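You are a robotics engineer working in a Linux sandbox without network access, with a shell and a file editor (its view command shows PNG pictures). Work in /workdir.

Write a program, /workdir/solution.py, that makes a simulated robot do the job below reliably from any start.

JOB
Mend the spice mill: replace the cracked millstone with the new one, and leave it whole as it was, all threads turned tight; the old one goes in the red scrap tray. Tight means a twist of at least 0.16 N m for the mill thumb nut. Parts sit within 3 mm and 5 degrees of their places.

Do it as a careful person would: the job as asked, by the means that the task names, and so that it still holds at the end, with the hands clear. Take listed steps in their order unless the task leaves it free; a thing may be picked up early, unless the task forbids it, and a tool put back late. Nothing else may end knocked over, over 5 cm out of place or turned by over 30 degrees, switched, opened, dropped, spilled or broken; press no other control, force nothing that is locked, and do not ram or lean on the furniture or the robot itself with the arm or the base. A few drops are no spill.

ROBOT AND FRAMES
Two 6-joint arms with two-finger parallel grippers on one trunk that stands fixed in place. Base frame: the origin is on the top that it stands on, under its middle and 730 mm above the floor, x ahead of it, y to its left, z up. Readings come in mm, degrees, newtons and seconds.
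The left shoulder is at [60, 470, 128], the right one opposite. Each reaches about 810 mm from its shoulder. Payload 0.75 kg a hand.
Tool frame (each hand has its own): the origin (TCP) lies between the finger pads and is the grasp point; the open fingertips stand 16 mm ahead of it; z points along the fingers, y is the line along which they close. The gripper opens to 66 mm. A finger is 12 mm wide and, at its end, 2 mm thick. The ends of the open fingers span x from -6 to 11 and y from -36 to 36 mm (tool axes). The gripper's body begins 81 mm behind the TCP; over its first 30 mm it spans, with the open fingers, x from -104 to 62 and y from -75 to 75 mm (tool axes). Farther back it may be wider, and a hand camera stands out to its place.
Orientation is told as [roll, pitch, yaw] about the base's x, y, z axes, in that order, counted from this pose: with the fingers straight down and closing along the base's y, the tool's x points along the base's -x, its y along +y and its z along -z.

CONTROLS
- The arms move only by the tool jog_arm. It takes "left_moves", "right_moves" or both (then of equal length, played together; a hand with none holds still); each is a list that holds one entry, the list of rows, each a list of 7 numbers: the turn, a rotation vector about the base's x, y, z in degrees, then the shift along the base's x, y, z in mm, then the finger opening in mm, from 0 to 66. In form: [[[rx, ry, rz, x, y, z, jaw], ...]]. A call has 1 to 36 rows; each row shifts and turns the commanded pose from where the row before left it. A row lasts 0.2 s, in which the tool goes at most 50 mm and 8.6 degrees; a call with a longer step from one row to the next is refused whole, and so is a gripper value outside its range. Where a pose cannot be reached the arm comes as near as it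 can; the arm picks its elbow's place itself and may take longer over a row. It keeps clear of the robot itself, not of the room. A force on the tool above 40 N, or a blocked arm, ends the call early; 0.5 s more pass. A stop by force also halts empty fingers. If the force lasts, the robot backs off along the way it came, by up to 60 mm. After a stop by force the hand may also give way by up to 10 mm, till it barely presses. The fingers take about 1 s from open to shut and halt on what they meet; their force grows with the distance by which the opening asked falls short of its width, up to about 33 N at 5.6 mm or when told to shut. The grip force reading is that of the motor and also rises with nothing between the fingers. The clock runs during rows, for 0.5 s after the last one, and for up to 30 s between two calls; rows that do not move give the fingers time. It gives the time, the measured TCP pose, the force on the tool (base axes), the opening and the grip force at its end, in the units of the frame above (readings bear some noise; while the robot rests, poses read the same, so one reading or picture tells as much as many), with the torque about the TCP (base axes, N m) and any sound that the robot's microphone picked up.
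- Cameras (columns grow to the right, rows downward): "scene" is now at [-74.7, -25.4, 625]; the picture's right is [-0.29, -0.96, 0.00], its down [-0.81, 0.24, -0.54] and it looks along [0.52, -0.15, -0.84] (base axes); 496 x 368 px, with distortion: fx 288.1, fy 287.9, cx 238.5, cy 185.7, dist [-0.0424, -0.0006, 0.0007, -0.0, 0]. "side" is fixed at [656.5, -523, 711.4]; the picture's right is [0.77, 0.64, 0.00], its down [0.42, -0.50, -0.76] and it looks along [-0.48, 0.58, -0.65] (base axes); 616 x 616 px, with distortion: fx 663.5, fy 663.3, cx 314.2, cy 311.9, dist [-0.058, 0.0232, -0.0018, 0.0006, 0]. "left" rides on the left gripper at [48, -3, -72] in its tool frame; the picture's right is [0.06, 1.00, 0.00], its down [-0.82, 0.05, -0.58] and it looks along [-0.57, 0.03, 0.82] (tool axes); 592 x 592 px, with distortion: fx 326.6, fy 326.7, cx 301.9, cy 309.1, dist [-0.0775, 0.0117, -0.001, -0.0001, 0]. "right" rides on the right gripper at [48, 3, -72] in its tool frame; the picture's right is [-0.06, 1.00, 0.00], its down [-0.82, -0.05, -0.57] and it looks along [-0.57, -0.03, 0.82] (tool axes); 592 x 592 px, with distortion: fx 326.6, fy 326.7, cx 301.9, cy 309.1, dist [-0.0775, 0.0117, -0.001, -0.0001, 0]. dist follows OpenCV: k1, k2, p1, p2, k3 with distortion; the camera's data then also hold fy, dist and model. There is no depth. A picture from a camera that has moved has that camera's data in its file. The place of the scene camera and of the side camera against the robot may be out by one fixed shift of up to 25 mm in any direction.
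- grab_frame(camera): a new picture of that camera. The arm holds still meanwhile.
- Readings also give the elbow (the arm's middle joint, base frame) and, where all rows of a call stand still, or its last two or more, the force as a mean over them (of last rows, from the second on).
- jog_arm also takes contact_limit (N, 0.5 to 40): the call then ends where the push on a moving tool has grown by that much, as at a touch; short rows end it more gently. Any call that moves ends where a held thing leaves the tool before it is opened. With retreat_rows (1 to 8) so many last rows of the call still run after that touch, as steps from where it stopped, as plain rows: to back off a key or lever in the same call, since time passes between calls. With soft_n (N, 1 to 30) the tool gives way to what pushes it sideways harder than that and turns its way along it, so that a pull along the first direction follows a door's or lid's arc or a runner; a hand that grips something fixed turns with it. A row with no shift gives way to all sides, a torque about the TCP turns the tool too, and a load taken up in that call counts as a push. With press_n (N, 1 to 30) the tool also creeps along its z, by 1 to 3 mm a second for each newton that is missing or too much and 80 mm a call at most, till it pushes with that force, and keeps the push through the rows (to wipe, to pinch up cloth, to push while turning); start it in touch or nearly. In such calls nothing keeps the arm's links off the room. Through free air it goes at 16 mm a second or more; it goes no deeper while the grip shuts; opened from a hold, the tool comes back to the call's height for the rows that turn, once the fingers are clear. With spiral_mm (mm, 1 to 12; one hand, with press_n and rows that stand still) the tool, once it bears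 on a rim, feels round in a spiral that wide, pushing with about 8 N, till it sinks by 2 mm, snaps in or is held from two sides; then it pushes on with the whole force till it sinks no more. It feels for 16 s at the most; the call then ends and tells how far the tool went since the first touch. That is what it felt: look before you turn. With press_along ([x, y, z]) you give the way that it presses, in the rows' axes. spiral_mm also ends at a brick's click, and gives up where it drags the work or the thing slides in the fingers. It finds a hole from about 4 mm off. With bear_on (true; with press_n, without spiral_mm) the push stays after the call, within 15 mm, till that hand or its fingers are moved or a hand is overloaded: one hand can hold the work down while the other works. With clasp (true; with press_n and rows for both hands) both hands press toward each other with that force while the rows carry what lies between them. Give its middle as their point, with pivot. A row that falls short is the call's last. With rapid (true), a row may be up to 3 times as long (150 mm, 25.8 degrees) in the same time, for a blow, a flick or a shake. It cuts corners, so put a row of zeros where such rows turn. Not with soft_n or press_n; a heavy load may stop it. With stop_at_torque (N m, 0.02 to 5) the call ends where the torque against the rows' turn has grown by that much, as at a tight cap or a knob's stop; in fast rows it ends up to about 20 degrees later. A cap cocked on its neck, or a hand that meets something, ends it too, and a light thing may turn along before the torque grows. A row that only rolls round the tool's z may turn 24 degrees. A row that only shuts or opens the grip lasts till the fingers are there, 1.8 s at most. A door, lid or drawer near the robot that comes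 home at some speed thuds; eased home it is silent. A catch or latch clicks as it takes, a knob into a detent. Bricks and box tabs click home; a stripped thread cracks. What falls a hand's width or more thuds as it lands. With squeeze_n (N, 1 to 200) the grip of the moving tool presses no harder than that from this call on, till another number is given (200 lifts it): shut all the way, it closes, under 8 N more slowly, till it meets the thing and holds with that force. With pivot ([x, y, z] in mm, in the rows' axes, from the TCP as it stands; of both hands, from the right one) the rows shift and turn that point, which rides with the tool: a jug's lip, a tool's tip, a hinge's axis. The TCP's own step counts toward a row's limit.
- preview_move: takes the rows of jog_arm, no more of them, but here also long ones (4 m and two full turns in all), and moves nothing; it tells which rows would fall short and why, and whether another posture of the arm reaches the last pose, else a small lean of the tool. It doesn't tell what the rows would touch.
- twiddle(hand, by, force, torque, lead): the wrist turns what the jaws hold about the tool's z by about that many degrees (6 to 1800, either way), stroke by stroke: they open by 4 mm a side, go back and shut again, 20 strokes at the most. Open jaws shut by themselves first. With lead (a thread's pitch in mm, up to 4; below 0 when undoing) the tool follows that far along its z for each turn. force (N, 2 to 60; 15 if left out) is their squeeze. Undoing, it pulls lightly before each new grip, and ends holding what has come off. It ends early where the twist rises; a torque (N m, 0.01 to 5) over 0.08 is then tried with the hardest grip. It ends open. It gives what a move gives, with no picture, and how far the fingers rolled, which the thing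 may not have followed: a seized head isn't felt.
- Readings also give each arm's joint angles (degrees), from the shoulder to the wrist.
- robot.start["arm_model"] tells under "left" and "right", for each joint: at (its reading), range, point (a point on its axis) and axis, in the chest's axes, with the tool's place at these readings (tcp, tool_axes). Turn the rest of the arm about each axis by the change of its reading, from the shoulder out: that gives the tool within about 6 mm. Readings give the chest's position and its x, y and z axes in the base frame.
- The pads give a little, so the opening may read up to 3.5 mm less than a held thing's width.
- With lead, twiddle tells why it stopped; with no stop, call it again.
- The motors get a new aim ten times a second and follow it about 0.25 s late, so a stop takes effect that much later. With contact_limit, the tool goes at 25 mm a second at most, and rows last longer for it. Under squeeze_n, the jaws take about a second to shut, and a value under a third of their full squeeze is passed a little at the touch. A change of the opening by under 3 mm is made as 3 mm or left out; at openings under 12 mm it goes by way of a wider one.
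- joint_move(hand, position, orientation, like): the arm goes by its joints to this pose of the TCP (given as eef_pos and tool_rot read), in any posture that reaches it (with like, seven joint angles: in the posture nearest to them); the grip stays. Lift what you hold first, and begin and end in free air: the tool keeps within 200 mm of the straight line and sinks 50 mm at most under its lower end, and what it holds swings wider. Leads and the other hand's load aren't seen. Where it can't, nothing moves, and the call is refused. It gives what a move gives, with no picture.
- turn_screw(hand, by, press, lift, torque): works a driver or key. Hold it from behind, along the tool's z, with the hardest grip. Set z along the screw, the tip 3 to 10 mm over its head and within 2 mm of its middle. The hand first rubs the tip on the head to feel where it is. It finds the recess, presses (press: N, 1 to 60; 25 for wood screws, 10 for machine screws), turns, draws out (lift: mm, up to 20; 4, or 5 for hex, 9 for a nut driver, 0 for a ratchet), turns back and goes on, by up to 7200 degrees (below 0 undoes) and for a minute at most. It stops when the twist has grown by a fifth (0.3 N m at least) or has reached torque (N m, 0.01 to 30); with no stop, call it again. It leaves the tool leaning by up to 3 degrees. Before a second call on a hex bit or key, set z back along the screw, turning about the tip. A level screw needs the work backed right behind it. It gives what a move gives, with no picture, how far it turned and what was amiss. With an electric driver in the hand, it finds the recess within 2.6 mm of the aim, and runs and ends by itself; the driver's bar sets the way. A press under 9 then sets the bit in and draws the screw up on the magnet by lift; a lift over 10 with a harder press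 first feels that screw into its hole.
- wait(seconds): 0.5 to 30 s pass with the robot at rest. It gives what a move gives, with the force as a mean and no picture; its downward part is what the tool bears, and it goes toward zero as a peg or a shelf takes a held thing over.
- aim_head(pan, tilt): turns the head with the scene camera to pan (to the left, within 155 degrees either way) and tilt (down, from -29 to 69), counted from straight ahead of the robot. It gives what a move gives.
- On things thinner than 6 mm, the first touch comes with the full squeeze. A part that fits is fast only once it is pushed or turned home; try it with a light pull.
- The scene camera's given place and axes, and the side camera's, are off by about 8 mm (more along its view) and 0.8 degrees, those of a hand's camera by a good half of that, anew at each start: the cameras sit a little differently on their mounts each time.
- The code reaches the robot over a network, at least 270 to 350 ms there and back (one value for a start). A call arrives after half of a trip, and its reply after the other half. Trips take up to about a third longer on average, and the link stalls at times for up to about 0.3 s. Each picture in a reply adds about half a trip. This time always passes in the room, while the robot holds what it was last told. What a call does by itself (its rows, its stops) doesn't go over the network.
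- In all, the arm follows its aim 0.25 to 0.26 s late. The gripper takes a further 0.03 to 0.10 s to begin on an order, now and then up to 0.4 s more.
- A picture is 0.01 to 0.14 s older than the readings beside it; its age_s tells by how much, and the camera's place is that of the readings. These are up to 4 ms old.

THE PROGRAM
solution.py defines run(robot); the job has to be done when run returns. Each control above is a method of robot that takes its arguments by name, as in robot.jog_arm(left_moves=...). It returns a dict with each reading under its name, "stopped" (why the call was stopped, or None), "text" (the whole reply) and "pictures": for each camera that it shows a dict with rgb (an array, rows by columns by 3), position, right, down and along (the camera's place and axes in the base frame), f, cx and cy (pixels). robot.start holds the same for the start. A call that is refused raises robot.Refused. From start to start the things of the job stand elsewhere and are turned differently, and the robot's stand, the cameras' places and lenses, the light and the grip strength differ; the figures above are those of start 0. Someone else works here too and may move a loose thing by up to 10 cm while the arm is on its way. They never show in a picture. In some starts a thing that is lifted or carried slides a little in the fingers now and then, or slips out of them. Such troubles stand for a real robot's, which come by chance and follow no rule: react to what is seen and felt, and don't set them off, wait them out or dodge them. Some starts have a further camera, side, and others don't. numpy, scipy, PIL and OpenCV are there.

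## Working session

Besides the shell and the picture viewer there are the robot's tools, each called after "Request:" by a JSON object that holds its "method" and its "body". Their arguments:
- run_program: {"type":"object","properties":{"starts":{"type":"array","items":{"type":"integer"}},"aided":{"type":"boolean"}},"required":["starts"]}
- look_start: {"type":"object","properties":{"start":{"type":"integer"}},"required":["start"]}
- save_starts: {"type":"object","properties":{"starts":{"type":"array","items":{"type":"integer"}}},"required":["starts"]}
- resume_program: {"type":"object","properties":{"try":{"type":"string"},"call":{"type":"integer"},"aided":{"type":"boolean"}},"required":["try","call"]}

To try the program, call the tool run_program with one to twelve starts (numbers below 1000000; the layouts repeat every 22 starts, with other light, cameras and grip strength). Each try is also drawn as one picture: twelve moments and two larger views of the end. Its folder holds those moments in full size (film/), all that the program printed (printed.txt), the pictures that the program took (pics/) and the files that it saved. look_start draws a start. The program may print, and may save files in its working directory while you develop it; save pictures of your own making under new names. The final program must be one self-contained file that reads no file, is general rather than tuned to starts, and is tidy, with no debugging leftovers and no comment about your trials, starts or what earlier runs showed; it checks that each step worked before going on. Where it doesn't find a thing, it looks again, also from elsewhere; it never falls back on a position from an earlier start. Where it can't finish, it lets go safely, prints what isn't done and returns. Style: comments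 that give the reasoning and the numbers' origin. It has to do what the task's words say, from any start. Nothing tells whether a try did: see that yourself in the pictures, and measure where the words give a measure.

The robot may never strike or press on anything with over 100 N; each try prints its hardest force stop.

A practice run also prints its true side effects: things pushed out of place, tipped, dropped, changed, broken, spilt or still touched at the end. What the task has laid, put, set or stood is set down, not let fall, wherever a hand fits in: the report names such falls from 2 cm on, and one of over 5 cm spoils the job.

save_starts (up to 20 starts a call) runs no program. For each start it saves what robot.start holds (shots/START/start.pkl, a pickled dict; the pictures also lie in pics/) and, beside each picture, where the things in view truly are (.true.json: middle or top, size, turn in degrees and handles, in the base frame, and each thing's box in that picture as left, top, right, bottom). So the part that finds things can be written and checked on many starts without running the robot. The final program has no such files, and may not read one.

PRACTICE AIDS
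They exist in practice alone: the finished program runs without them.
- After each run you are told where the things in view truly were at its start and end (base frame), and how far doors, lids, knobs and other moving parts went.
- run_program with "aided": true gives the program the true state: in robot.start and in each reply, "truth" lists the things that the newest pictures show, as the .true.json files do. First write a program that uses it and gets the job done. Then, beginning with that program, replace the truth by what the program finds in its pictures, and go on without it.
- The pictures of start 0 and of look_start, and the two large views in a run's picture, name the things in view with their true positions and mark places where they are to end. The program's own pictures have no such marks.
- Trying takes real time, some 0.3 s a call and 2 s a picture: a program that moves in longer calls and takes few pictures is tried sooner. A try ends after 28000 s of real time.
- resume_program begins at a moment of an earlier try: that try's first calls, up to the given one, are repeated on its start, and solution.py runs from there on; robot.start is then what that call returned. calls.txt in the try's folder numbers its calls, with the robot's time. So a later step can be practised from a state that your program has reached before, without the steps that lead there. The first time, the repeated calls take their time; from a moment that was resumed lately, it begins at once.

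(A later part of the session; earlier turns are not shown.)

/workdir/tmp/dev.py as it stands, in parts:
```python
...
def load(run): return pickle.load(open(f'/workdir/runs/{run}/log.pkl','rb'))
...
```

```bash
cd /workdir; cat tmp/mk.py tmp/harness.py tmp/pcommon.py tmp/o.sh; echo ------; cat tmp/p1.py; echo -----; cat tmp/p2.py; echo -----; cat tmp/p3.py
```

```text
import sys,glob,pickle,base64,zlib
src=''.join(open(f).read() for f in sorted(glob.glob('/workdir/src/[a-e]_*.py')))
cp=''
if len(sys.argv)>2:
    b=open(sys.argv[2],'rb').read(); n=pickle.loads(b)['call']; cp=f'\nCP={base64.b64encode(zlib.compress(b))!r}\nCALL0={n}\n'; print('resume at call',n)
open('/workdir/solution.py','w').write(src+cp+open('/workdir/tmp/harness.py').read()+open('/workdir/tmp/pcommon.py').read()+open(sys.argv[1]).read())
compile(open('/workdir/solution.py').read(),'s','exec')


# ---- dev harness ----
import pickle, time, base64, zlib, os, traceback
np.set_printoptions(suppress=True,precision=2,linewidth=200)
class Log:
    def __init__(s,robot):
        s.r=robot; s.start=robot.start; s.last=robot.start; s.log=[('start',{},robot.start)]; s.Refused=robot.Refused; s.out=open('out.txt','w'); s.n=globals().get('CALL0',0); s.truth={t['name']:t for t in robot.start.get('truth',[])}
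    def __getattr__(s,n):
        f=getattr(s.r,n)
        def g(**k):
            o=f(**k); s.n+=1
            s.log.append((n,k,o))
            if 'left_eef_pos' in o: s.last=o
            if 'truth' in o: s.truth.update({t['name']:t for t in o['truth']})
            return o
        return g
    def save(s): pickle.dump(s.log,open('log.pkl','wb')); s.out.flush()
LOG=None
def dbg(*a):
    print(f'[{LOG.n} {LOG.last["clock"]:.0f}s]',*[round(float(x),2) if isinstance(x,(float,np.floating)) else x for x in a],file=LOG.out,flush=True)
def show(h,tag=''):
    o=h.reply; a=h.side; at=h.at
    dbg(tag,a,at[:3,3],'rot',turn_vector(at[:3,:3]@FINGERS_DOWN),'F',o[a+'_wrist_force'],'T',o[a+'_wrist_torque'],'w',o[a+'_width'],o[a+'_grip_force'],o['stopped'] or '')
def tru(name):
    t=LOG.truth[name]; return t.get('centre',t.get('top')),t['yaw'],t.get('tilt'),t.get('foot_top_z')
def checkpoint(name,hands,**extra):
    st={h.side:{k:v for k,v in h.__dict__.items() if k not in('robot','arm','reply','load')} for h in hands}
    arms={h.side:h.arm.__dict__ for h in hands}
    pickle.dump(dict(call=LOG.n,hands=st,arms=arms,extra=extra),open(f'cp_{name}.pkl','wb')); dbg('CHECKPOINT',name,LOG.n)
def restore(robot):
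    d=pickle.loads(zlib.decompress(base64.b64decode(CP))); out={}
    for s in d['hands']:
        h=Hand.__new__(Hand); h.__dict__.update(d['hands'][s]); h.arm=Arm.__new__(Arm); h.arm.__dict__.update(d['arms'][s]); h.robot=robot; h.reply=robot.start; h.load=None; out[s]=h
    return out,d['extra']
def run(robot):
    global LOG
    LOG=Log(robot)
    try: main(LOG)
    except Exception: print(traceback.format_exc()[-1500:])
    finally: LOG.save()

def down(place,yaw,lean=(0,0,0)): return pose(place,turn(lean)@turn([0,0,yaw])@FINGERS_DOWN)
def see_mill(h,shape,within=0,doubt=(4,4,4,1.5,1.5,2),v=None):
    v=v or h.look(); f=v.find(shape,h.mill,doubt,within); d=gap_between(h.mill,f.at,shape.height/2*UP)
    if f.support>.4: h.learn(v,shape,f,h.mill_for,[.3,.3,.5,.2,.2,.3])
    dbg('mill',h.side,'innov',d,'sup',f.support,f.count,'left',gap_between(h.mill,f.at,shape.height/2*UP),'state',h.state); return v
def see_fingers(h,v=None):
    v=v or h.look(); bl=v.blinds; v.blinds=[]; S=Fingers(h.width); f=v.refine(S,h.at,h.at,[4,4,4,.5,.5,.5],reaches=(22,12,6,3,2)); d=gap_between(h.at,f.at)
    if f.support>.5: h.learn(v,S,f,h.tool_for,[.3,.3,.4,.15,.15,.15])
    v.blinds=[(S,h.at)]
    dbg('fingers',h.side,d,f.support,f.count,h.state[6:12]); return v
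def calibrate(h,m,yaw):
    h.expect_mill(m); c=m[:3,3]
    for k,(dy,z,jaw,lean) in enumerate(((0,250,30,0),(-70,235,50,0),(60,235,66,0),(0,215,66,0))):
        h.jaw=jaw; h.go(down(c+z*UP+heading(yaw+dy)*0,yaw+dy)); v=see_fingers(h)
        see_mill(h,WHOLE,30 if k==0 else 10,(15,15,10,4,4,4) if k==0 else (5,5,5,2,2,2),v)
def lag(h): return h.aim-h.joints
def twist(h): return float(np.dot(h.reply[h.side+'_wrist_torque'],h.at[:3,2]))
def bump(h,dz,rows=1):
    a=h.arm.forward(h.aim)[0]; return h.play([h.arm.solve(raised(a,dz*(j+1)/rows),h.aim) for j in range(rows)])
def fz(h): return h.reply[h.side+'_wrist_force']
def G(h,z,yaw,dx=0): return down(h.mill[:3,3]+z*UP,yaw)@pose([-dx,0,0])
def park(h,xy,yaw,ztcp,name,opening):
    g=down([xy[0],xy[1],ztcp],yaw)
    h.go(down([xy[0],xy[1],max(h.goal[2,3]-60,ztcp+60)],yaw),pace=25); h.approach(raised(g,12)); h.look()
    h.descend(raised(g,6))
    for k in range(8):
        h.step(raised(h.goal,-1.5),gain=0.); e=h.at[2,3]-h.goal[2,3]; dbg('down',name,h.goal[2,3]-ztcp,'err',e,fz(h),tru(name)[3],tru(name)[2])
        if e>2.5 and fz(h)[2]>4: break
    h.set_jaw(opening); show(h,'open'); h.look(); dbg(name,tru(name))
    h.go(raised(g,50),pace=15); h.set_jaw(66); h.look(); dbg(name,tru(name))
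    h.go(down([xy[0],xy[1],ztcp+50],yaw+(70 if h.joints[5]>0 else -70))); h.look()
def lift(h,L,dz,name):
    g=h.goal; n=int(np.ceil(dz/20))
    for k in range(n):
        h.go(raised(g,dz*(k+1)/n),pace=6); dbg('lift',name,gap_between(h.goal,h.at),fz(h),h.width,tru(name),tru('spice mill base'))
    h.look(); L.look()
def lift(h,L,dz,name,point=(0,0,0)):
    g=h.goal=h.at; up=0
    for s in [3,3,4,5,7]+[12]*20:
        up=min(dz,up+s); h.step(raised(g,up),point,reverse=True); dbg('lift',up,gap_between(h.goal,h.at,point),fz(h),h.width,tru(name)[::2],tru('spice mill base')[:3])
        if up>=dz: break
    h.look(); L.look()
d=/workdir/runs/$(ls /workdir/runs | tail -1); [ -n "$1" ] && d=/workdir/runs/$1; echo $d; cat $d/out.txt $d/printed.txt | grep -v fingers | sed 's/\.0,/,/g; s/\.0\]/]/g; s/  */ /g' | cut -c1-${2:-170}
------
def main(r):
    R=Hand(r,'right'); L=Hand(r,'left')
    R.reset_aim(); show(R,'sync'); dbg(lag(R)); L.reset_aim()
    c,yaw,_,_=tru('spice mill base'); m=upright([c[0],c[1],0],yaw)
    L.go(down([200,230,280],-90)); L.expect_mill(m)
    calibrate(R,m,70)
    L.go(down(m[:3,3]+[0,140,150],-90,[-45,0,0]))
    Y=76-140
    g=down(R.mill[:3,3]+174*UP,Y)
    R.approach(raised(g,20)); show(R,'hover'); dbg(gap_between(R.at,raised(g,20)),lag(R)); see_mill(R,WHOLE)
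    g=down(R.mill[:3,3]+174*UP,Y)
    R.jaw=40
    for hgt in (15,10,6,3,0):
        R.step(raised(g,hgt)); dbg(gap_between(R.at,raised(g,hgt)),lag(R))
    checkpoint('nut',[R,L])
    R.set_jaw(0,squeeze_n=20); show(R,'grip')
    for k in range(12):
        R.roll(-1); dbg('brk',R.joints[5],lag(R)[5],twist(R),R.reply['right_wrist_torque'])
    R.look(); dbg(tru('mill thumb nut'))
    R.roll(-140-R.aim[5]); 
    for k in range(5):
        show(R,'end'); dbg(lag(R),twist(R)); L.look(); dbg(tru('mill thumb nut'),tru('mill crank'))
        R.set_jaw(40); R.roll(280); show(R,'back'); R.set_jaw(0); 
        checkpoint(f's{k}',[R,L])
        R.roll(-280)
    show(R,'end'); dbg(lag(R),twist(R)); L.look(); R.look(); dbg(tru('mill thumb nut'),tru('mill crank'))
    checkpoint('tw',[R,L])
-----
def main(r):
    H,x=restore(r); R,L=H['right'],H['left']
    S=Shape([BASE]+[(s, pose(z * UP)) for s, z in ((SLEEVE, 85),)], 168)
    R.jaw=44
    R.approach(G(R,172,76,2)); dbg(gap_between(R.goal,R.at),lag(R)); see_mill(R,S)
    R.descend(G(R,148,76,2),stride=6); R.descend(G(R,142,76,2)); dbg(gap_between(R.goal,R.at))
    R.set_jaw(0,squeeze_n=20); show(R,'grip'); R.look(); L.look(); dbg(tru('drive sleeve'))
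    lift(R,L,100,'drive sleeve',(0,0,40))
    checkpoint('sleeve_up',[R,L])
    park(R,(250,-400),20,57,'drive sleeve',40)
    R.go(down([250,-400,260],20)); checkpoint('parked_sleeve',[R,L])
    S=BASE
    R.go(G(R,240,0)); R.look(); L.look(); R.jaw=44
    R.approach(G(R,190,76,2)); R.look(); R.descend(G(R,130,76,2),stride=15,reverse=True); R.look()
    R.descend(G(R,100,76,2),stride=6,reverse=True);  R.descend(G(R,92,76,2)); dbg(gap_between(R.goal,R.at)); R.look(); L.look()
    checkpoint('at_stone',[R,L])
    R.set_jaw(0,squeeze_n=200); show(R,'grip'); R.look(); L.look(); dbg(tru('cracked millstone'))
    lift(R,L,135,'cracked millstone',(0,0,20))
    checkpoint('stone_up',[R,L])
    park(R,(100,-226),80,44,'cracked millstone',44)
    R.go(down([100,-226,260],60)); R.go(G(R,230,0)); R.look(); L.look(); R.go(G(R,190,76)); R.look(); R.go(G(R,200,150)); R.look()
    R.go(down([250,-300,280],30))
    checkpoint('parked_stone',[R,L])
-----
def main(r):
    c,yaw,_,_=tru('spice mill base'); side='right' if c[1]<0 else 'left'; s=-1 if side=='right' else 1
    h=Hand(r,side); h.reset_aim()
    for place in ([c[0],c[1],205],[250,s*150,110]):
        g=down(place,bearing(np.array(place)-h.arm.shoulder))
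        if place[2]<200: g=down([60+400*np.cos(.3),s*(470+60),110],0)
        for per,rows,calls in ((1,1,10),(2,1,10),(.25,8,8),(.5,8,6),(1,4,6),(1,8,4),(3,1,8),(.5,2,10)):
            h.go(raised(g,75)); h.go(raised(g,40),pace=12); out=[]
            for k in range(calls):
                a=h.arm.forward(h.aim)[0]
                h.play([h.arm.solve(raised(a,-per*(j+1)),h.aim) for j in range(rows)])
                out.append(gap_between(h.at,h.arm.forward(h.aim)[0]))
            out=np.array(out); rad=out[:,:3]@heading(h.joints[0])
            dbg(per,rows,'z',out[:,2].round(1),'rad',rad.round(1))
        h.go(raised(g,290-g[2,3]))
```

```bash
cd /workdir; cat tmp/ba.py; echo -----; cat tmp/ba2.py; echo -----; cat tmp/ba3.py; echo ----; cat tmp/dev.py; cat tmp/mont.py; ls runs
```

```text
from dev import *
import os
TH=dict(half=66,wall=30.3,thalf=63.5,top=34.2,bedr=43,bedw=50,bedtr=41,bedz=52,spr=4,spw=162,sptr=3.2,spz=163,
 st_r=42,st_w=18.5,st_tr=40,st_tz=20,st_cr=13,st_cz=33,st_af=15,st_h=41,st_b=4.5,st_hr=3.2,st_hc=20,st_ph=30,
 sl_fr=11.5,sl_fz=10,sl_r=10,sl_sz=55,sl_af=15,sl_h=66,sl_b=4.5,
 cr_r=13,cr_h=12,cr_af=16,cr_w=7,cr_az=9,cr_x=65,cr_kr=11,cr_k0=17,cr_k1=33,cr_tr=6,cr_tz=37,
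 hd_fr=49.6,hd_fz=2.5,hd_r=47,hd_w=44.7,hd_nr=23.1,hd_nz=55,hd_h=68,hd_ir=20.5,hd_iz=56,
 hp_sr=19.5,hp_cr=23,hp_r=29,hp_w=18.6,hp_h=35.7,hp_ir=26.6,hp_iz=20,hp_br=16.5,hp_bz=10,
 nu_cr=11,nu_k=4,nu_r=14.9,nu_w=13.5,nu_tr=14.06,nu_h=15,nu_b=4.1,
 z_stone=52,z_sleeve=85,z_hood=34,z_hopper=92,z_crank=140,z_nut=153)
if os.path.exists('tmp/th.pkl'): TH.update(pickle.load(open('tmp/th.pkl','rb')))
ANCH=dict(half=(66,.05),spz=(163,.4),st_r=(42,.3),st_h=(41,.4),sl_h=(66,.4),hd_h=(68,.4),hp_h=(36,.4),nu_h=(15,.3),z_stone=(52,.3),z_sleeve=(85,.3),z_hood=(34,.3),z_hopper=(92,.3),z_nut=(153,.3),cr_tz=(37,.4))
class P:
    def __init__(s,d): s.__dict__.update(d)
def build(name,d):
    p=P(d)
    if name=='base': return Shape([Prism(polygon(4,2*p.half),0,p.wall,(0,p.wall),trim=10,spacing=6),Prism(polygon(4,2*p.thalf),30,p.top,(p.top,),trim=10,spacing=6),
        Lathe([(0,34,''),(p.bedr,p.top,'rw'),(p.bedr,p.bedw,'r'),(p.bedtr,p.bedz,'r'),(p.spr,p.bedz,'w'),(p.spr,150,''),(p.spr,p.spw,''),(p.sptr,p.spz,'r'),(0,p.spz,'')])],163)
    if name=='stone': return Shape([Lathe([(p.st_b,0,''),(p.st_r,0,'rw'),(p.st_r,p.st_w,'r'),(p.st_tr,p.st_tz,'r'),(p.st_cr,p.st_tz,'rw'),(p.st_cr,p.st_cz,'r'),(p.st_b,p.st_cz,'')]),
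        Prism(polygon(6,p.st_af),p.st_cz,p.st_h,(p.st_cz,p.st_h),spacing=1.5),Marks([ring(p.st_b,p.st_h)]+[ring(p.st_hr,p.st_tz,p.st_hc*heading(p.st_ph+60*k)) for k in range(6)])],41)
    if name=='sleeve': return Shape([Lathe([(p.sl_b,0,''),(p.sl_fr,0,'rw'),(p.sl_fr,p.sl_fz,'r'),(p.sl_r,p.sl_fz,'w'),(p.sl_r,p.sl_sz,'r'),(p.sl_b,p.sl_sz,'')]),
        Prism(polygon(6,p.sl_af),p.sl_sz,p.sl_h,(p.sl_sz,p.sl_h),spacing=1.5),Marks([ring(p.sl_b,p.sl_h)])],66)
    if name=='crank': return Shape([Lathe([(9.3,0,''),(p.cr_r,0,'rw'),(p.cr_r,p.cr_h,'r'),(9.3,p.cr_h,'')]),Prism(polygon(6,p.cr_af),p.cr_h,p.cr_h,(p.cr_h,),trim=.3,spacing=1.5),
        Prism([(10,-p.cr_w),(72,-p.cr_w),(72,p.cr_w),(10,p.cr_w)],p.cr_az-5,p.cr_az,(),trim=5),Marks([line((14,s*p.cr_w,p.cr_az),(58,s*p.cr_w,p.cr_az)) for s in(1,-1)]),
        Lathe([(0,9,''),(6,9,''),(p.cr_kr,p.cr_k0,'w'),(p.cr_kr,p.cr_k1,'rw'),(p.cr_tr,p.cr_tz,'r'),(0,p.cr_tz,'')],(p.cr_x,0))],12)
    if name=='hood': return Shape([Lathe([(44,0,''),(p.hd_fr,0,''),(p.hd_fr,p.hd_fz,'r'),(p.hd_r,p.hd_fz,'w'),(p.hd_r,p.hd_w,'rw'),(p.hd_nr,p.hd_nz,'rw'),(p.hd_nr,p.hd_h,'r'),(p.hd_ir,p.hd_h,'r'),(p.hd_ir,p.hd_iz,'r'),(44,43,'')])],68)
    if name=='hopper': return Shape([Lathe([(p.hp_br,0,'r'),(p.hp_sr,0,'rw'),(p.hp_sr,10,''),(p.hp_cr,10,'w'),(p.hp_r,p.hp_w,'rw'),(p.hp_r,p.hp_h,'r'),(p.hp_ir,p.hp_h,'r'),(p.hp_ir,p.hp_iz,'r'),(p.hp_br,p.hp_bz,'r')])],36)
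    if name=='nut': return Shape([Lathe([(p.nu_b,0,''),(p.nu_cr,0,'rw'),(p.nu_cr,p.nu_k,''),(p.nu_r,p.nu_k,'rw'),(p.nu_r,p.nu_w,''),(p.nu_tr,p.nu_h,'r'),(p.nu_b,p.nu_h,'r')])],15)
NAMES=dict(stone='cracked millstone',sleeve='drive sleeve',hood='mill hood',hopper='mill hopper',crank='mill crank',nut='mill thumb nut')
PRE=dict(base=('half','wall','thalf','top','bed','sp'),stone=('st_',),sleeve=('sl_',),hood=('hd_',),hopper=('hp_',),crank=('cr_',),nut=('nu_',))
class Rb: pass
def gather():
    S={n:build(n,TH) for n in PRE}; out=[]
    for runs in (['008_start10'],['012_start10','013_start10','014_start10'],['015_start10'],['004_start10'],['005_start1'],['005_start9'],['005_start4']):
        st=runs[0].split('start')[1]; r=Rb(); r.start=pickle.load(open(f'shots/{st}/start.pkl','rb')); H={s:Hand(r,s) for s in('left','right')}; first={}
        for run in runs:
            for f in frames(run)[:(10 if run[:3]=='005' else 6 if run[:3]=='004' else 999)]:
                h=H[f['cam']]; T=f['truth']
                h.note(f['read']); r.grab_frame=lambda camera: {'pictures':{camera:f['pic']}}
                if 'spice mill base' in T: b=T['spice mill base']; M=upright(np.array(b['centre'])*[1,1,0],b['yaw'])
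                if h.side not in first: h.expect_mill(M); h.spread[12:,12:]=np.eye(3)*.3; h.spread[0,0]=4; 
                v=h.look()
                if h.side=='right' and h.side not in first and st=='10': h.state[6:12]=[1,.93,1.8,0,-.37,.27]; h.spread[6:12,6:12]*=.01; v=h.look()
                on={}; free={}
                for n,tn in NAMES.items():
                    if tn not in T: continue
                    t=T[tn]; c=np.array(t['centre'])-(np.array([31.5,0,0])@turn([0,0,t['yaw']]).T if n=='crank' else 0); c[2]-=(37 if n=='crank' else S[n].height)/2
                    at=upright(c,t['yaw'])
                    if length((c-M[:3,3])[:2])<3.5 and abs(c[2]-TH['z_'+n])<(3 if n=='crank' else 1.1): on[n]=upright([0,0,0],t['yaw']-yaw_of(M))
                    else: free[n]=at
                W=Shape([S['base']]+[(S[n],pose(TH['z_'+n]*UP)@on[n]) for n in on],163); bl=[(S[n],a) for n,a in free.items()]
                inst=[]; fit=v.find(W,h.mill,[15,15,10,4,4,4],30 if h.side not in first else 8,blinds=bl)
                if fit.support>.45 and fit.count>120 and length(v.at[:3,3]-M[:3,3])<380:
                    h.learn(v,W,fit,h.mill_for,[.3,.3,.5,.2,.2,.3]); first[h.side]=1; inst.append(('base',fit.at,on))
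                for n,a in free.items():
                    if length(v.at[:3,3]-a[:3,3])>260: continue
                    g=v.find(S[n],a,[8,8,3,3,3,4],10,blinds=[(W,h.mill)])
                    if g.support>.45 and g.count>40: inst.append((n,g.at,{}))
                print(run,f['i'],f['cam'],round(fit.support,2),[i[0] for i in inst],list(on),flush=True)
                if inst: out.append(dict(tag=(run,f['i']),pic=f['pic'],cam=v.at,fing=v.blinds,inst=[list(i) for i in inst],others=[(n,a) for n,a in free.items() if n not in [i[0] for i in inst]]))
    pickle.dump([{**o,'fing':(o['fing'][0][0].half*2,o['fing'][0][1])} for o in out],open('tmp/views.pkl','wb'))
if __name__=='__main__': gather()
-----
from ba import *
V=pickle.load(open('tmp/views.pkl','rb')); keys=list(TH); th=np.array([TH[k] for k in keys],float); th0=th.copy()
def alledges(S,eye): 
    e=S.edges(eye); return np.vstack([x[0] for x in e]),np.vstack([x[1] for x in e])
def bodies(o,d):
    if 'B' not in o:
        o['B']=[]
        for n,at,on in o['inst']:
            if n=='base':
                o['B'].append(['base',at,None]); o['B']+=[[m,at@pose(d['z_'+m]*UP)@on[m],yaw_of(on[m])] for m in on]
            else: o['B'].append([n,at,None])
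    return o['B']
def view(o):
    v=View(o['pic']); v.at=o['cam']; v.blinds=[(Fingers(o['fing'][0]+1),o['fing'][1])]; return v
if __name__=='__main__':
  for it,reach in enumerate([float(a) for a in sys.argv[1:]]):
    d=dict(zip(keys,th)); S={n:build(n,d) for n in PRE}; K=len(keys)
    SP={n:[(keys.index(k),build(n,{**d,k:d[k]+.004})) for k in keys if k.startswith(PRE[n])] for n in PRE}
    A=np.eye(K)/3**2; b=(th0-th)/3**2; back=[]; sup={n:[] for n in PRE}
    for k,(val,sd) in ANCH.items(): i=keys.index(k); A[i,i]+=9/sd**2; b[i]+=9*(val-th[i])/sd**2
    for o in V:
        v=view(o); B=bodies(o,d); N=K+6*len(B); Hh=np.zeros((N,N)); g=np.zeros(N)
        for j,(n,at,tied) in enumerate(B):
            sl=slice(K+6*j,K+6*j+6); eye=carry(inverse(at),v.at[:3,3]); Pn,Tn=alledges(S[n],eye)
            seen=v.in_sight(carry(at,Pn),[(S[m],a) for m,a,_ in B]+[(S[m],a) for m,a in o['others']]+v.blinds)
            Hh[sl,sl]+=np.diag(1/np.array([5,5,5,3,3,3.])**2)
            if tied is not None:
                M=B[0][1]; sd=np.array([.4,.4,.1,.4,.4,3]) if n not in('crank',) else np.array([.6,.6,.5,4,4,3]); zi=keys.index('z_'+n)
                want=M@upright(d['z_'+n]*UP,tied); r=gap_between(at,want); J=np.zeros((6,N)); J[:,sl]=np.eye(6); J[:,K:K+6]=-np.eye(6)
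                for a in range(3): J[:3,K+3+a]=-np.cross(np.radians(np.eye(3)[a]),want[:3,3]-M[:3,3])
                J[:3,zi]=-M[:3,2]; J/=sd[:,None]; Hh+=J.T@J; g+=J.T@(r/sd)
            if seen.sum()<5: continue
            px,nm=v.across(Pn[seen],Tn[seen],at); off,w=v.steps_across(px,nm,reach); bel=w*np.exp(-.5*(off/(.45*reach))**2); c=bel.argmax(1); rr=np.arange(len(c)); gap=off[rr,c]; bel=bel[rr,c]
            sup[n]+=list((abs(gap)<.7)&(bel>.15)); W=carry(at,Pn[seen]); J=np.zeros((len(W),N))
            mv=[np.broadcast_to(a,W.shape) for a in np.eye(3)]+[np.cross(np.radians(a),W-at[:3,3]) for a in np.eye(3)]
            J[:,sl]=np.column_stack([((v.project(W+.02*m)-px)*nm).sum(1)/.02 for m in mv])
            for i,Sp in SP[n]:
                P2=alledges(Sp,eye)[0]
                if len(P2)==len(Pn): J[:,i]=((v.project(carry(at,P2[seen]))-px)*nm).sum(1)/.004
            Jw=J.T*bel/1.**2; Hh+=Jw@J; g+=Jw@gap
        Ci=np.linalg.inv(Hh[K:,K:]); A+=Hh[:K,:K]-Hh[:K,K:]@Ci@Hh[K:,:K]; b+=g[:K]-Hh[:K,K:]@Ci@g[K:]; back.append((Ci@g[K:],Ci@Hh[K:,:K]))
    dth=np.linalg.solve(A,b)*1.3; th=th+dth
    for o,(u,Mx) in zip(V,back):
        x=u-Mx@dth
        for j,bd in enumerate(o['B']): bd[1]=nudged(bd[1],x[6*j:6*j+6],bd[1][:3,3].copy())
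    print(it,reach,abs(dth).max().round(2),{n:round(float(np.mean(s)),2) for n,s in sup.items()},flush=True)
  sd=np.sqrt(np.diag(np.linalg.inv(A))); print(' '.join(f'{k}={x:.2f}'+('?' if s>.1 else '') for k,x,s in zip(keys,th,sd)))
  pickle.dump(dict(zip(keys,th)),open('tmp/th.pkl','wb')); pickle.dump(V,open('tmp/views.pkl','wb'))
-----
from ba2 import *
d=dict(zip(keys,th)); S={n:build(n,d) for n in PRE}; ims=[]
for a in sys.argv[1:]:
    r,i=a.split(':'); o=[o for o in V if o['tag'][0].startswith(r) and o['tag'][1]==int(i)][0]; v=view(o); B=bodies(o,d)
    ims.append(overlay(v,[(S[n],at,[(S[m],x) for m,x,_ in B]) for n,at,_ in B],crop=5,zoom=3))
mont(ims,'tmp/m.png',3,640)
----
import sys, glob, pickle, time
sys.path.insert(0,'/workdir/tmp')
from mont import mont
for _f in sorted(glob.glob('/workdir/src/[a-y]_*.py')): exec(compile(open(_f).read(),_f,'exec'))
np.set_printoptions(suppress=True,precision=2,linewidth=190)
def load(run): return pickle.load(open(f'/workdir/runs/{run}/log.pkl','rb'))
def frames(run,cam=None):
    L=load(run); out=[]; last=None
    for i,(n,k,o) in enumerate(L):
        if 'left_eef_pos' in o: last=o
        if n=='grab_frame' and (cam is None or k['camera']==cam): out.append(dict(i=i,cam=k['camera'],pic=o['pictures'][k['camera']],read=last,truth={t['name']:t for t in o.get('truth',[])}))
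    return out
def overlay(v,items,zoom=2,crop=None,rot=True):
    im=cv2.resize(v.rgb,None,fx=zoom,fy=zoom,interpolation=cv2.INTER_CUBIC); allp=[]
    for it in items:
        shape,at=it[:2]; P,T=v.outline(shape,at,it[2] if len(it)>2 else ())
        if len(P)==0: continue
        px,n=v.across(P,T,at); off,w=v.steps_across(px,n,2.5); ok=((abs(off)<1)&(w>.2)).any(1); allp.append(px)
        for p,o in zip(px,ok): cv2.circle(im,tuple(np.round(((p+.5)*zoom-.5)*8).astype(int)),8,(0,255,0) if o else (255,0,255),-1,cv2.LINE_AA,3)
    if crop and allp:
        a=np.vstack(allp); c=(a.min(0)+a.max(0))/2; h=min(295,max(60,(a.max(0)-a.min(0)).max()/2+crop)); c=np.clip(c,h,v.size-h); x0,y0=((c-h)*zoom).astype(int); n=int(2*h*zoom); im=im[max(y0,0):y0+n,max(x0,0):x0+n]
    return np.ascontiguousarray(im[::-1,::-1]) if rot else im
import sys, numpy as np, cv2
from PIL import Image
def mont(files,out,cols=3,size=592,rot=False,crop=None):
    ims=[]
    for f in files:
        im=np.array(Image.open(f).convert('RGB')) if isinstance(f,str) else f
        if crop: im=im[crop[1]:crop[3],crop[0]:crop[2]]
        if rot: im=im[::-1,::-1]
        h,w=im.shape[:2]
        im=cv2.resize(np.ascontiguousarray(im),(size,int(size*h/w)),interpolation=cv2.INTER_CUBIC if size>w else cv2.INTER_AREA)
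        if isinstance(f,str): cv2.putText(im,f.split('/')[-1][:-4],(4,16),0,0.5,(255,255,0),1)
        ims.append(im)
    H=max(i.shape[0] for i in ims)
    ims=[np.vstack([i,np.zeros((H-i.shape[0],size,3),np.uint8)]) for i in ims]
    while len(ims)%cols: ims.append(ims[0]*0)
    Image.fromarray(np.vstack([np.hstack(ims[i:i+cols]) for i in range(0,len(ims),cols)])).save(out)
if __name__=='__main__':
    import argparse
    a=argparse.ArgumentParser(); a.add_argument('f',nargs='+'); a.add_argument('-o',default='tmp/m.png'); a.add_argument('-c',type=int,default=3); a.add_argument('-s',type=int,default=592); a.add_argument('-r',action='store_true'); a.add_argument('--crop',type=int,nargs=4)
    x=a.parse_args(); mont(x.f,x.o,x.c,x.s,x.r,x.crop)
002_start1
003_start10
004_start10
005_start1
005_start10
005_start4
005_start9
006_start1
006_start10
006_start4
007_start10
007_start4
008_start10
009_start10
010_start10
011_start10
011_start4
012_start10
013_start10
014_start10
015_start10
```

```bash
cd /workdir; python3 - <<'E'
import pickle
p='tmp/th.pkl'; d=pickle.load(open(p,'rb'))
print({k:round(v,2) for k,v in d.items()})
d.update(st_ph=0,st_hc=17,st_hr=3,st_tz=21,st_w=19,bedtr=41,cr_x=64)
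pickle.dump(d,open(p,'wb'))
V=pickle.load(open('tmp/views.pkl','rb'))
for o in V: print(o['tag'][0][:3],o['tag'][1],[i[0] for i in o['inst']],end='; ')
E
time python3 tmp/ba2.py 6 5 4 3 2
```

```text
{'half': np.float64(66.01), 'wall': np.float64(30.24), 'thalf': np.float64(63.15), 'top': np.float64(34.23), 'bedr': np.float64(43.29), 'bedw': np.float64(49.18), 'bedtr': np.float64(43.3), 'bedz': np.float64(52.55), 'spr': np.float64(3.9), 'spw': np.float64(162.0), 'sptr': np.float64(2.96), 'spz': np.float64(162.94), 'st_r': np.float64(42.01), 'st_w': np.float64(17.85), 'st_tr': np.float64(39.97), 'st_tz': np.float64(20.33), 'st_cr': np.float64(12.89), 'st_cz': np.float64(32.94), 'st_af': np.float64(14.99), 'st_h': np.float64(41.09), 'st_b': np.float64(4.37), 'st_hr': np.float64(3.6), 'st_hc': np.float64(19.73), 'st_ph': np.float64(31.24), 'sl_fr': np.float64(12.33), 'sl_fz': np.float64(8.95), 'sl_r': np.float64(10.05), 'sl_sz': np.float64(54.37), 'sl_af': np.float64(15.15), 'sl_h': np.float64(65.83), 'sl_b': np.float64(4.5), 'cr_r': np.float64(13.06), 'cr_h': np.float64(12.03), 'cr_af': np.float64(15.58), 'cr_w': np.float64(6.67), 'cr_az': np.float64(4.43), 'cr_x': np.float64(65.91), 'cr_kr': np.float64(10.04), 'cr_k0': np.float64(17.0), 'cr_k1': np.float64(31.59), 'cr_tr': np.float64(5.12), 'cr_tz': np.float64(37.16), 'hd_fr': np.float64(49.46), 'hd_fz': np.float64(2.66), 'hd_r': np.float64(46.44), 'hd_w': np.float64(44.99), 'hd_nr': np.float64(23.18), 'hd_nz': np.float64(54.72), 'hd_h': np.float64(67.71), 'hd_ir': np.float64(21.0), 'hd_iz': np.float64(53.76), 'hp_sr': np.float64(18.69), 'hp_cr': np.float64(24.34), 'hp_r': np.float64(28.63), 'hp_w': np.float64(18.55), 'hp_h': np.float64(36.25), 'hp_ir': np.float64(26.48), 'hp_iz': np.float64(20.64), 'hp_br': np.float64(16.26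), 'hp_bz': np.float64(11.45), 'nu_cr': np.float64(11.13), 'nu_k': np.float64(4.82), 'nu_r': np.float64(14.87), 'nu_w': np.float64(13.5), 'nu_tr': np.float64(14.09), 'nu_h': np.float64(14.83), 'nu_b': np.float64(4.23), 'z_stone': np.float64(51.98), 'z_sleeve': np.float64(84.99), 'z_hood': np.float64(33.82), 'z_hopper': np.float64(92.11), 'z_crank': np.float64(140.19), 'z_nut': np.float64(152.96)}
008 3 ['base']; 008 5 ['base']; 008 7 ['base']; 008 9 ['base']; 008 15 ['base']; 008 21 ['base']; 008 25 ['base']; 008 26 ['base']; 008 28 ['base', 'nut']; 008 29 ['base', 'nut']; 012 6 ['base']; 012 13 ['base']; 012 14 ['base']; 012 29 ['base']; 012 37 ['base']; 012 45 ['base', 'nut']; 012 46 ['base', 'nut']; 012 52 ['base', 'nut']; 012 53 ['base', 'nut']; 012 59 ['base', 'nut']; 012 60 ['base', 'nut']; 012 66 ['base']; 012 67 ['base', 'nut']; 012 73 ['base', 'nut']; 012 74 ['base', 'nut']; 013 7 ['base', 'nut']; 013 8 ['base', 'nut']; 013 18 ['base', 'nut']; 013 19 ['base', 'nut']; 013 26 ['base', 'nut']; 013 27 ['base', 'nut']; 013 29 ['base']; 013 30 ['base', 'nut']; 014 2 ['base', 'nut']; 014 9 ['nut']; 014 19 ['nut']; 014 22 ['nut']; 014 24 ['base', 'nut']; 014 28 ['base']; 014 34 ['base']; 014 35 ['base']; 014 44 ['base']; 014 45 ['base']; 014 48 ['base', 'crank']; 014 49 ['base', 'crank']; 014 51 ['base', 'crank']; 014 58 ['crank']; 014 66 ['crank']; 014 69 ['crank']; 014 71 ['crank']; 014 74 ['base']; 014 75 ['base']; 014 81 ['base']; 014 90 ['base']; 014 91 ['base']; 014 97 ['base', 'hopper']; 014 98 ['base']; 014 105 ['hopper', 'crank']; 014 115 ['hopper']; 014 118 ['hopper', 'crank']; 014 120 ['hopper']; 014 123 ['base']; 014 124 ['base']; 014 130 ['base']; 014 139 ['base']; 014 140 ['base']; 014 149 ['hood']; 014 157 ['hood', 'hopper']; 014 166 ['hood', 'hopper']; 014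 169 ['hood', 'hopper']; 014 171 ['hood']; 014 174 ['base']; 014 177 ['base']; 015 6 ['base']; 015 14 ['base']; 015 28 ['base', 'sleeve']; 015 29 ['sleeve']; 015 36 ['sleeve', 'hood']; 015 46 ['sleeve', 'hood']; 015 49 ['sleeve', 'hood', 'crank']; 015 51 ['sleeve', 'hood', 'crank']; 015 54 ['base']; 015 55 ['base']; 015 61 ['base']; 015 66 ['base']; 015 75 ['base']; 015 76 ['base']; 015 78 ['base']; 015 79 ['base']; 015 95 ['stone']; 015 96 ['base', 'stone']; 015 103 ['base', 'stone']; 015 112 ['base', 'stone']; 015 115 ['base', 'stone']; 015 117 ['stone']; 015 120 ['base']; 015 121 ['base']; 015 123 ['base']; 015 125 ['base']; 004 4 ['base']; 004 15 ['base']; 004 21 ['base']; 005 6 ['base']; 005 8 ['base']; 005 10 ['base']; 005 12 ['base']; 005 14 ['base']; 005 17 ['base']; 005 19 ['base']; 005 21 ['base']; 005 23 ['base']; 005 25 ['base']; 005 6 ['base']; 005 8 ['base']; 005 10 ['base']; 005 12 ['base']; 005 14 ['base']; 005 17 ['base']; 005 19 ['base']; 005 21 ['base']; 005 23 ['base']; 005 25 ['base']; 005 6 ['base']; 005 8 ['base']; 005 10 ['base']; 005 12 ['base']; 005 14 ['base']; 005 17 ['base']; 005 19 ['base']; 005 21 ['base']; 005 23 ['base']; 005 25 ['base']; 0 6.0 2.09 {'base': 0.68, 'stone': 0.56, 'sleeve': 0.66, 'hood': 0.64, 'hopper': 0.71, 'crank': 0.51, 'nut': 0.73}
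1 5.0 0.41 {'base': 0.66, 'stone': 0.64, 'sleeve': 0.65, 'hood': 0.64, 'hopper': 0.71, 'crank': 0.6, 'nut': 0.71}
2 4.0 0.25 {'base': 0.68, 'stone': 0.65, 'sleeve': 0.66, 'hood': 0.65, 'hopper': 0.72, 'crank': 0.64, 'nut': 0.71}
3 3.0 0.1 {'base': 0.69, 'stone': 0.67, 'sleeve': 0.67, 'hood': 0.65, 'hopper': 0.72, 'crank': 0.66, 'nut': 0.72}
4 2.0 0.18 {'base': 0.7, 'stone': 0.68, 'sleeve': 0.68, 'hood': 0.65, 'hopper': 0.72, 'crank': 0.69, 'nut': 0.73}
half=66.00 wall=30.35 thalf=63.20 top=34.42 bedr=43.44 bedw=49.39 bedtr=43.41 bedz=52.77 spr=3.90 spw=162.00? sptr=2.97 spz=162.88 st_r=41.98 st_w=17.85 st_tr=39.94 st_tz=20.41 st_cr=12.92 st_cz=32.89 st_af=14.98 st_h=41.10 st_b=4.36 st_hr=3.12 st_hc=17.12 st_ph=0.01? sl_fr=12.36 sl_fz=8.90? sl_r=10.06 sl_sz=54.27 sl_af=15.18 sl_h=65.79 sl_b=4.50 cr_r=13.08 cr_h=12.02 cr_af=15.60 cr_w=6.73 cr_az=4.10? cr_x=65.80 cr_kr=10.02 cr_k0=17.00? cr_k1=31.66 cr_tr=5.12 cr_tz=37.27 hd_fr=49.48 hd_fz=2.72? hd_r=46.45 hd_w=44.94 hd_nr=23.21 hd_nz=54.68? hd_h=67.69 hd_ir=21.03 hd_iz=53.71? hp_sr=18.69? hp_cr=25.03? hp_r=28.56 hp_w=18.55 hp_h=36.42 hp_ir=26.43 hp_iz=20.78 hp_br=16.24 hp_bz=11.58 nu_cr=11.09 nu_k=4.82 nu_r=14.87 nu_w=13.50? nu_tr=14.12 nu_h=14.84 nu_b=4.23 z_stone=52.09 z_sleeve=84.93 z_hood=33.81 z_hopper=92.28 z_crank=139.98? z_nut=152.95
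real	1m13.542s
user	2m24.743s
sys	0m0.850s
```

View /workdir/start0/pics/000_scene.png

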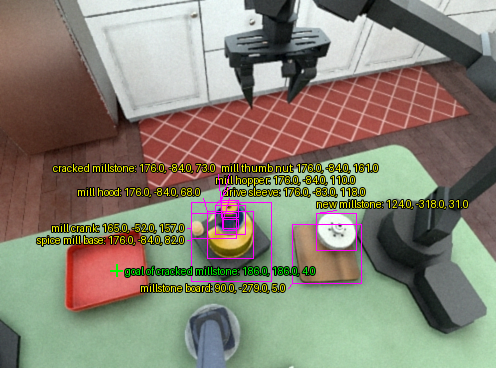

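View /workdir/start0/pics/000_side.png

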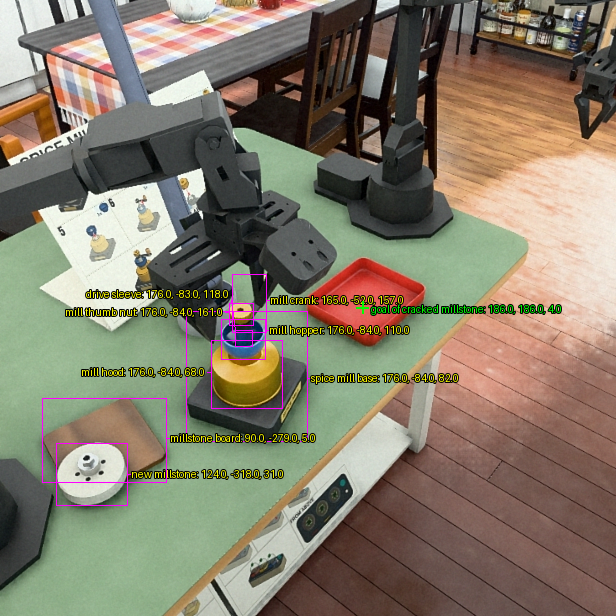

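```bash
cd /workdir; python3 tmp/ba3.py 014:51 014:69 015:95 015:117 015:46 014:49
```

```text
(no output)
```

View /workdir/tmp/m.png

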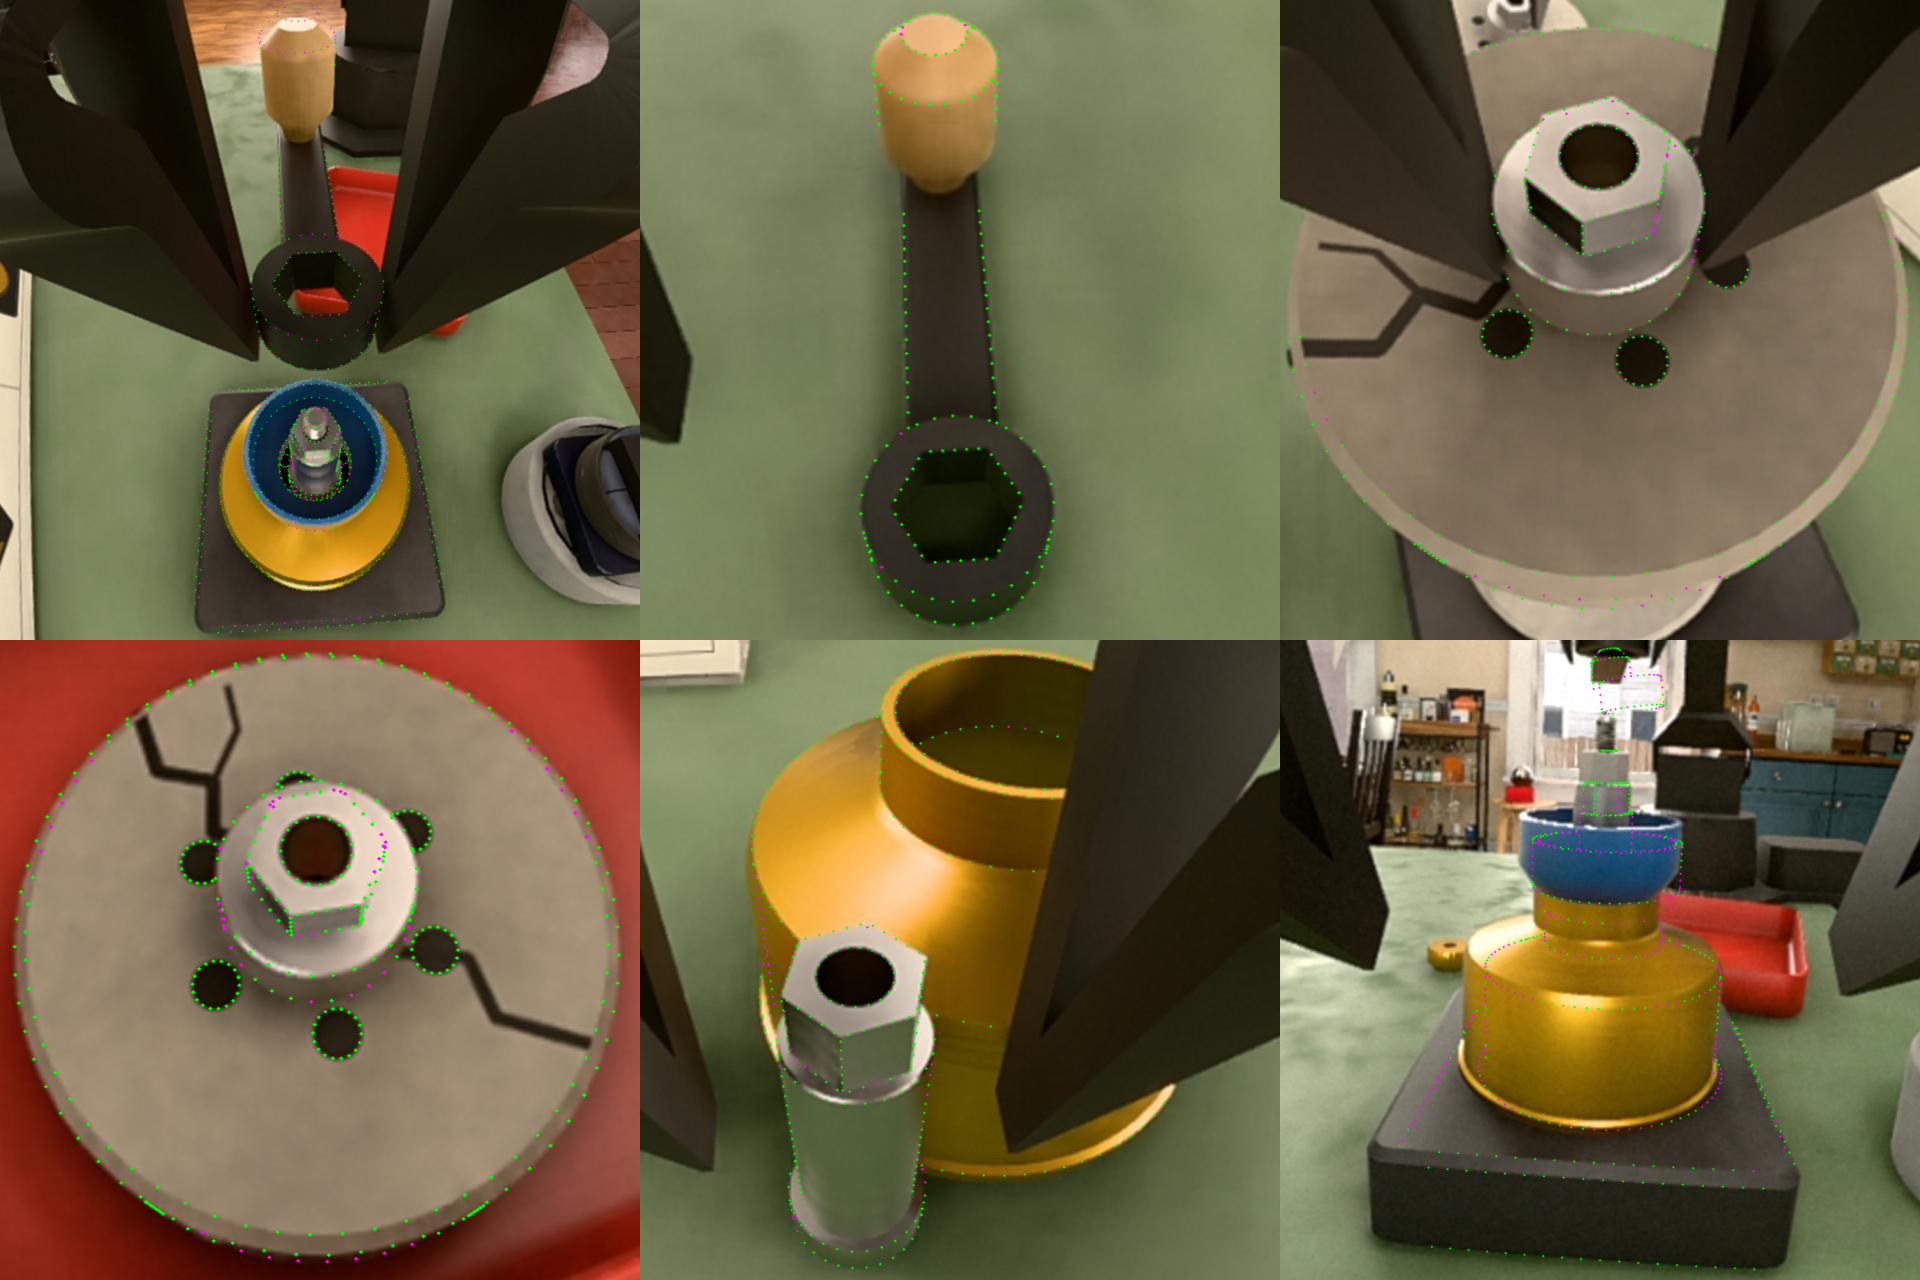

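```bash
cd /workdir; python3 tmp/ba3.py 015:120 015:121 015:123 015:125 015:55 015:28
```

```text
(no output)
```

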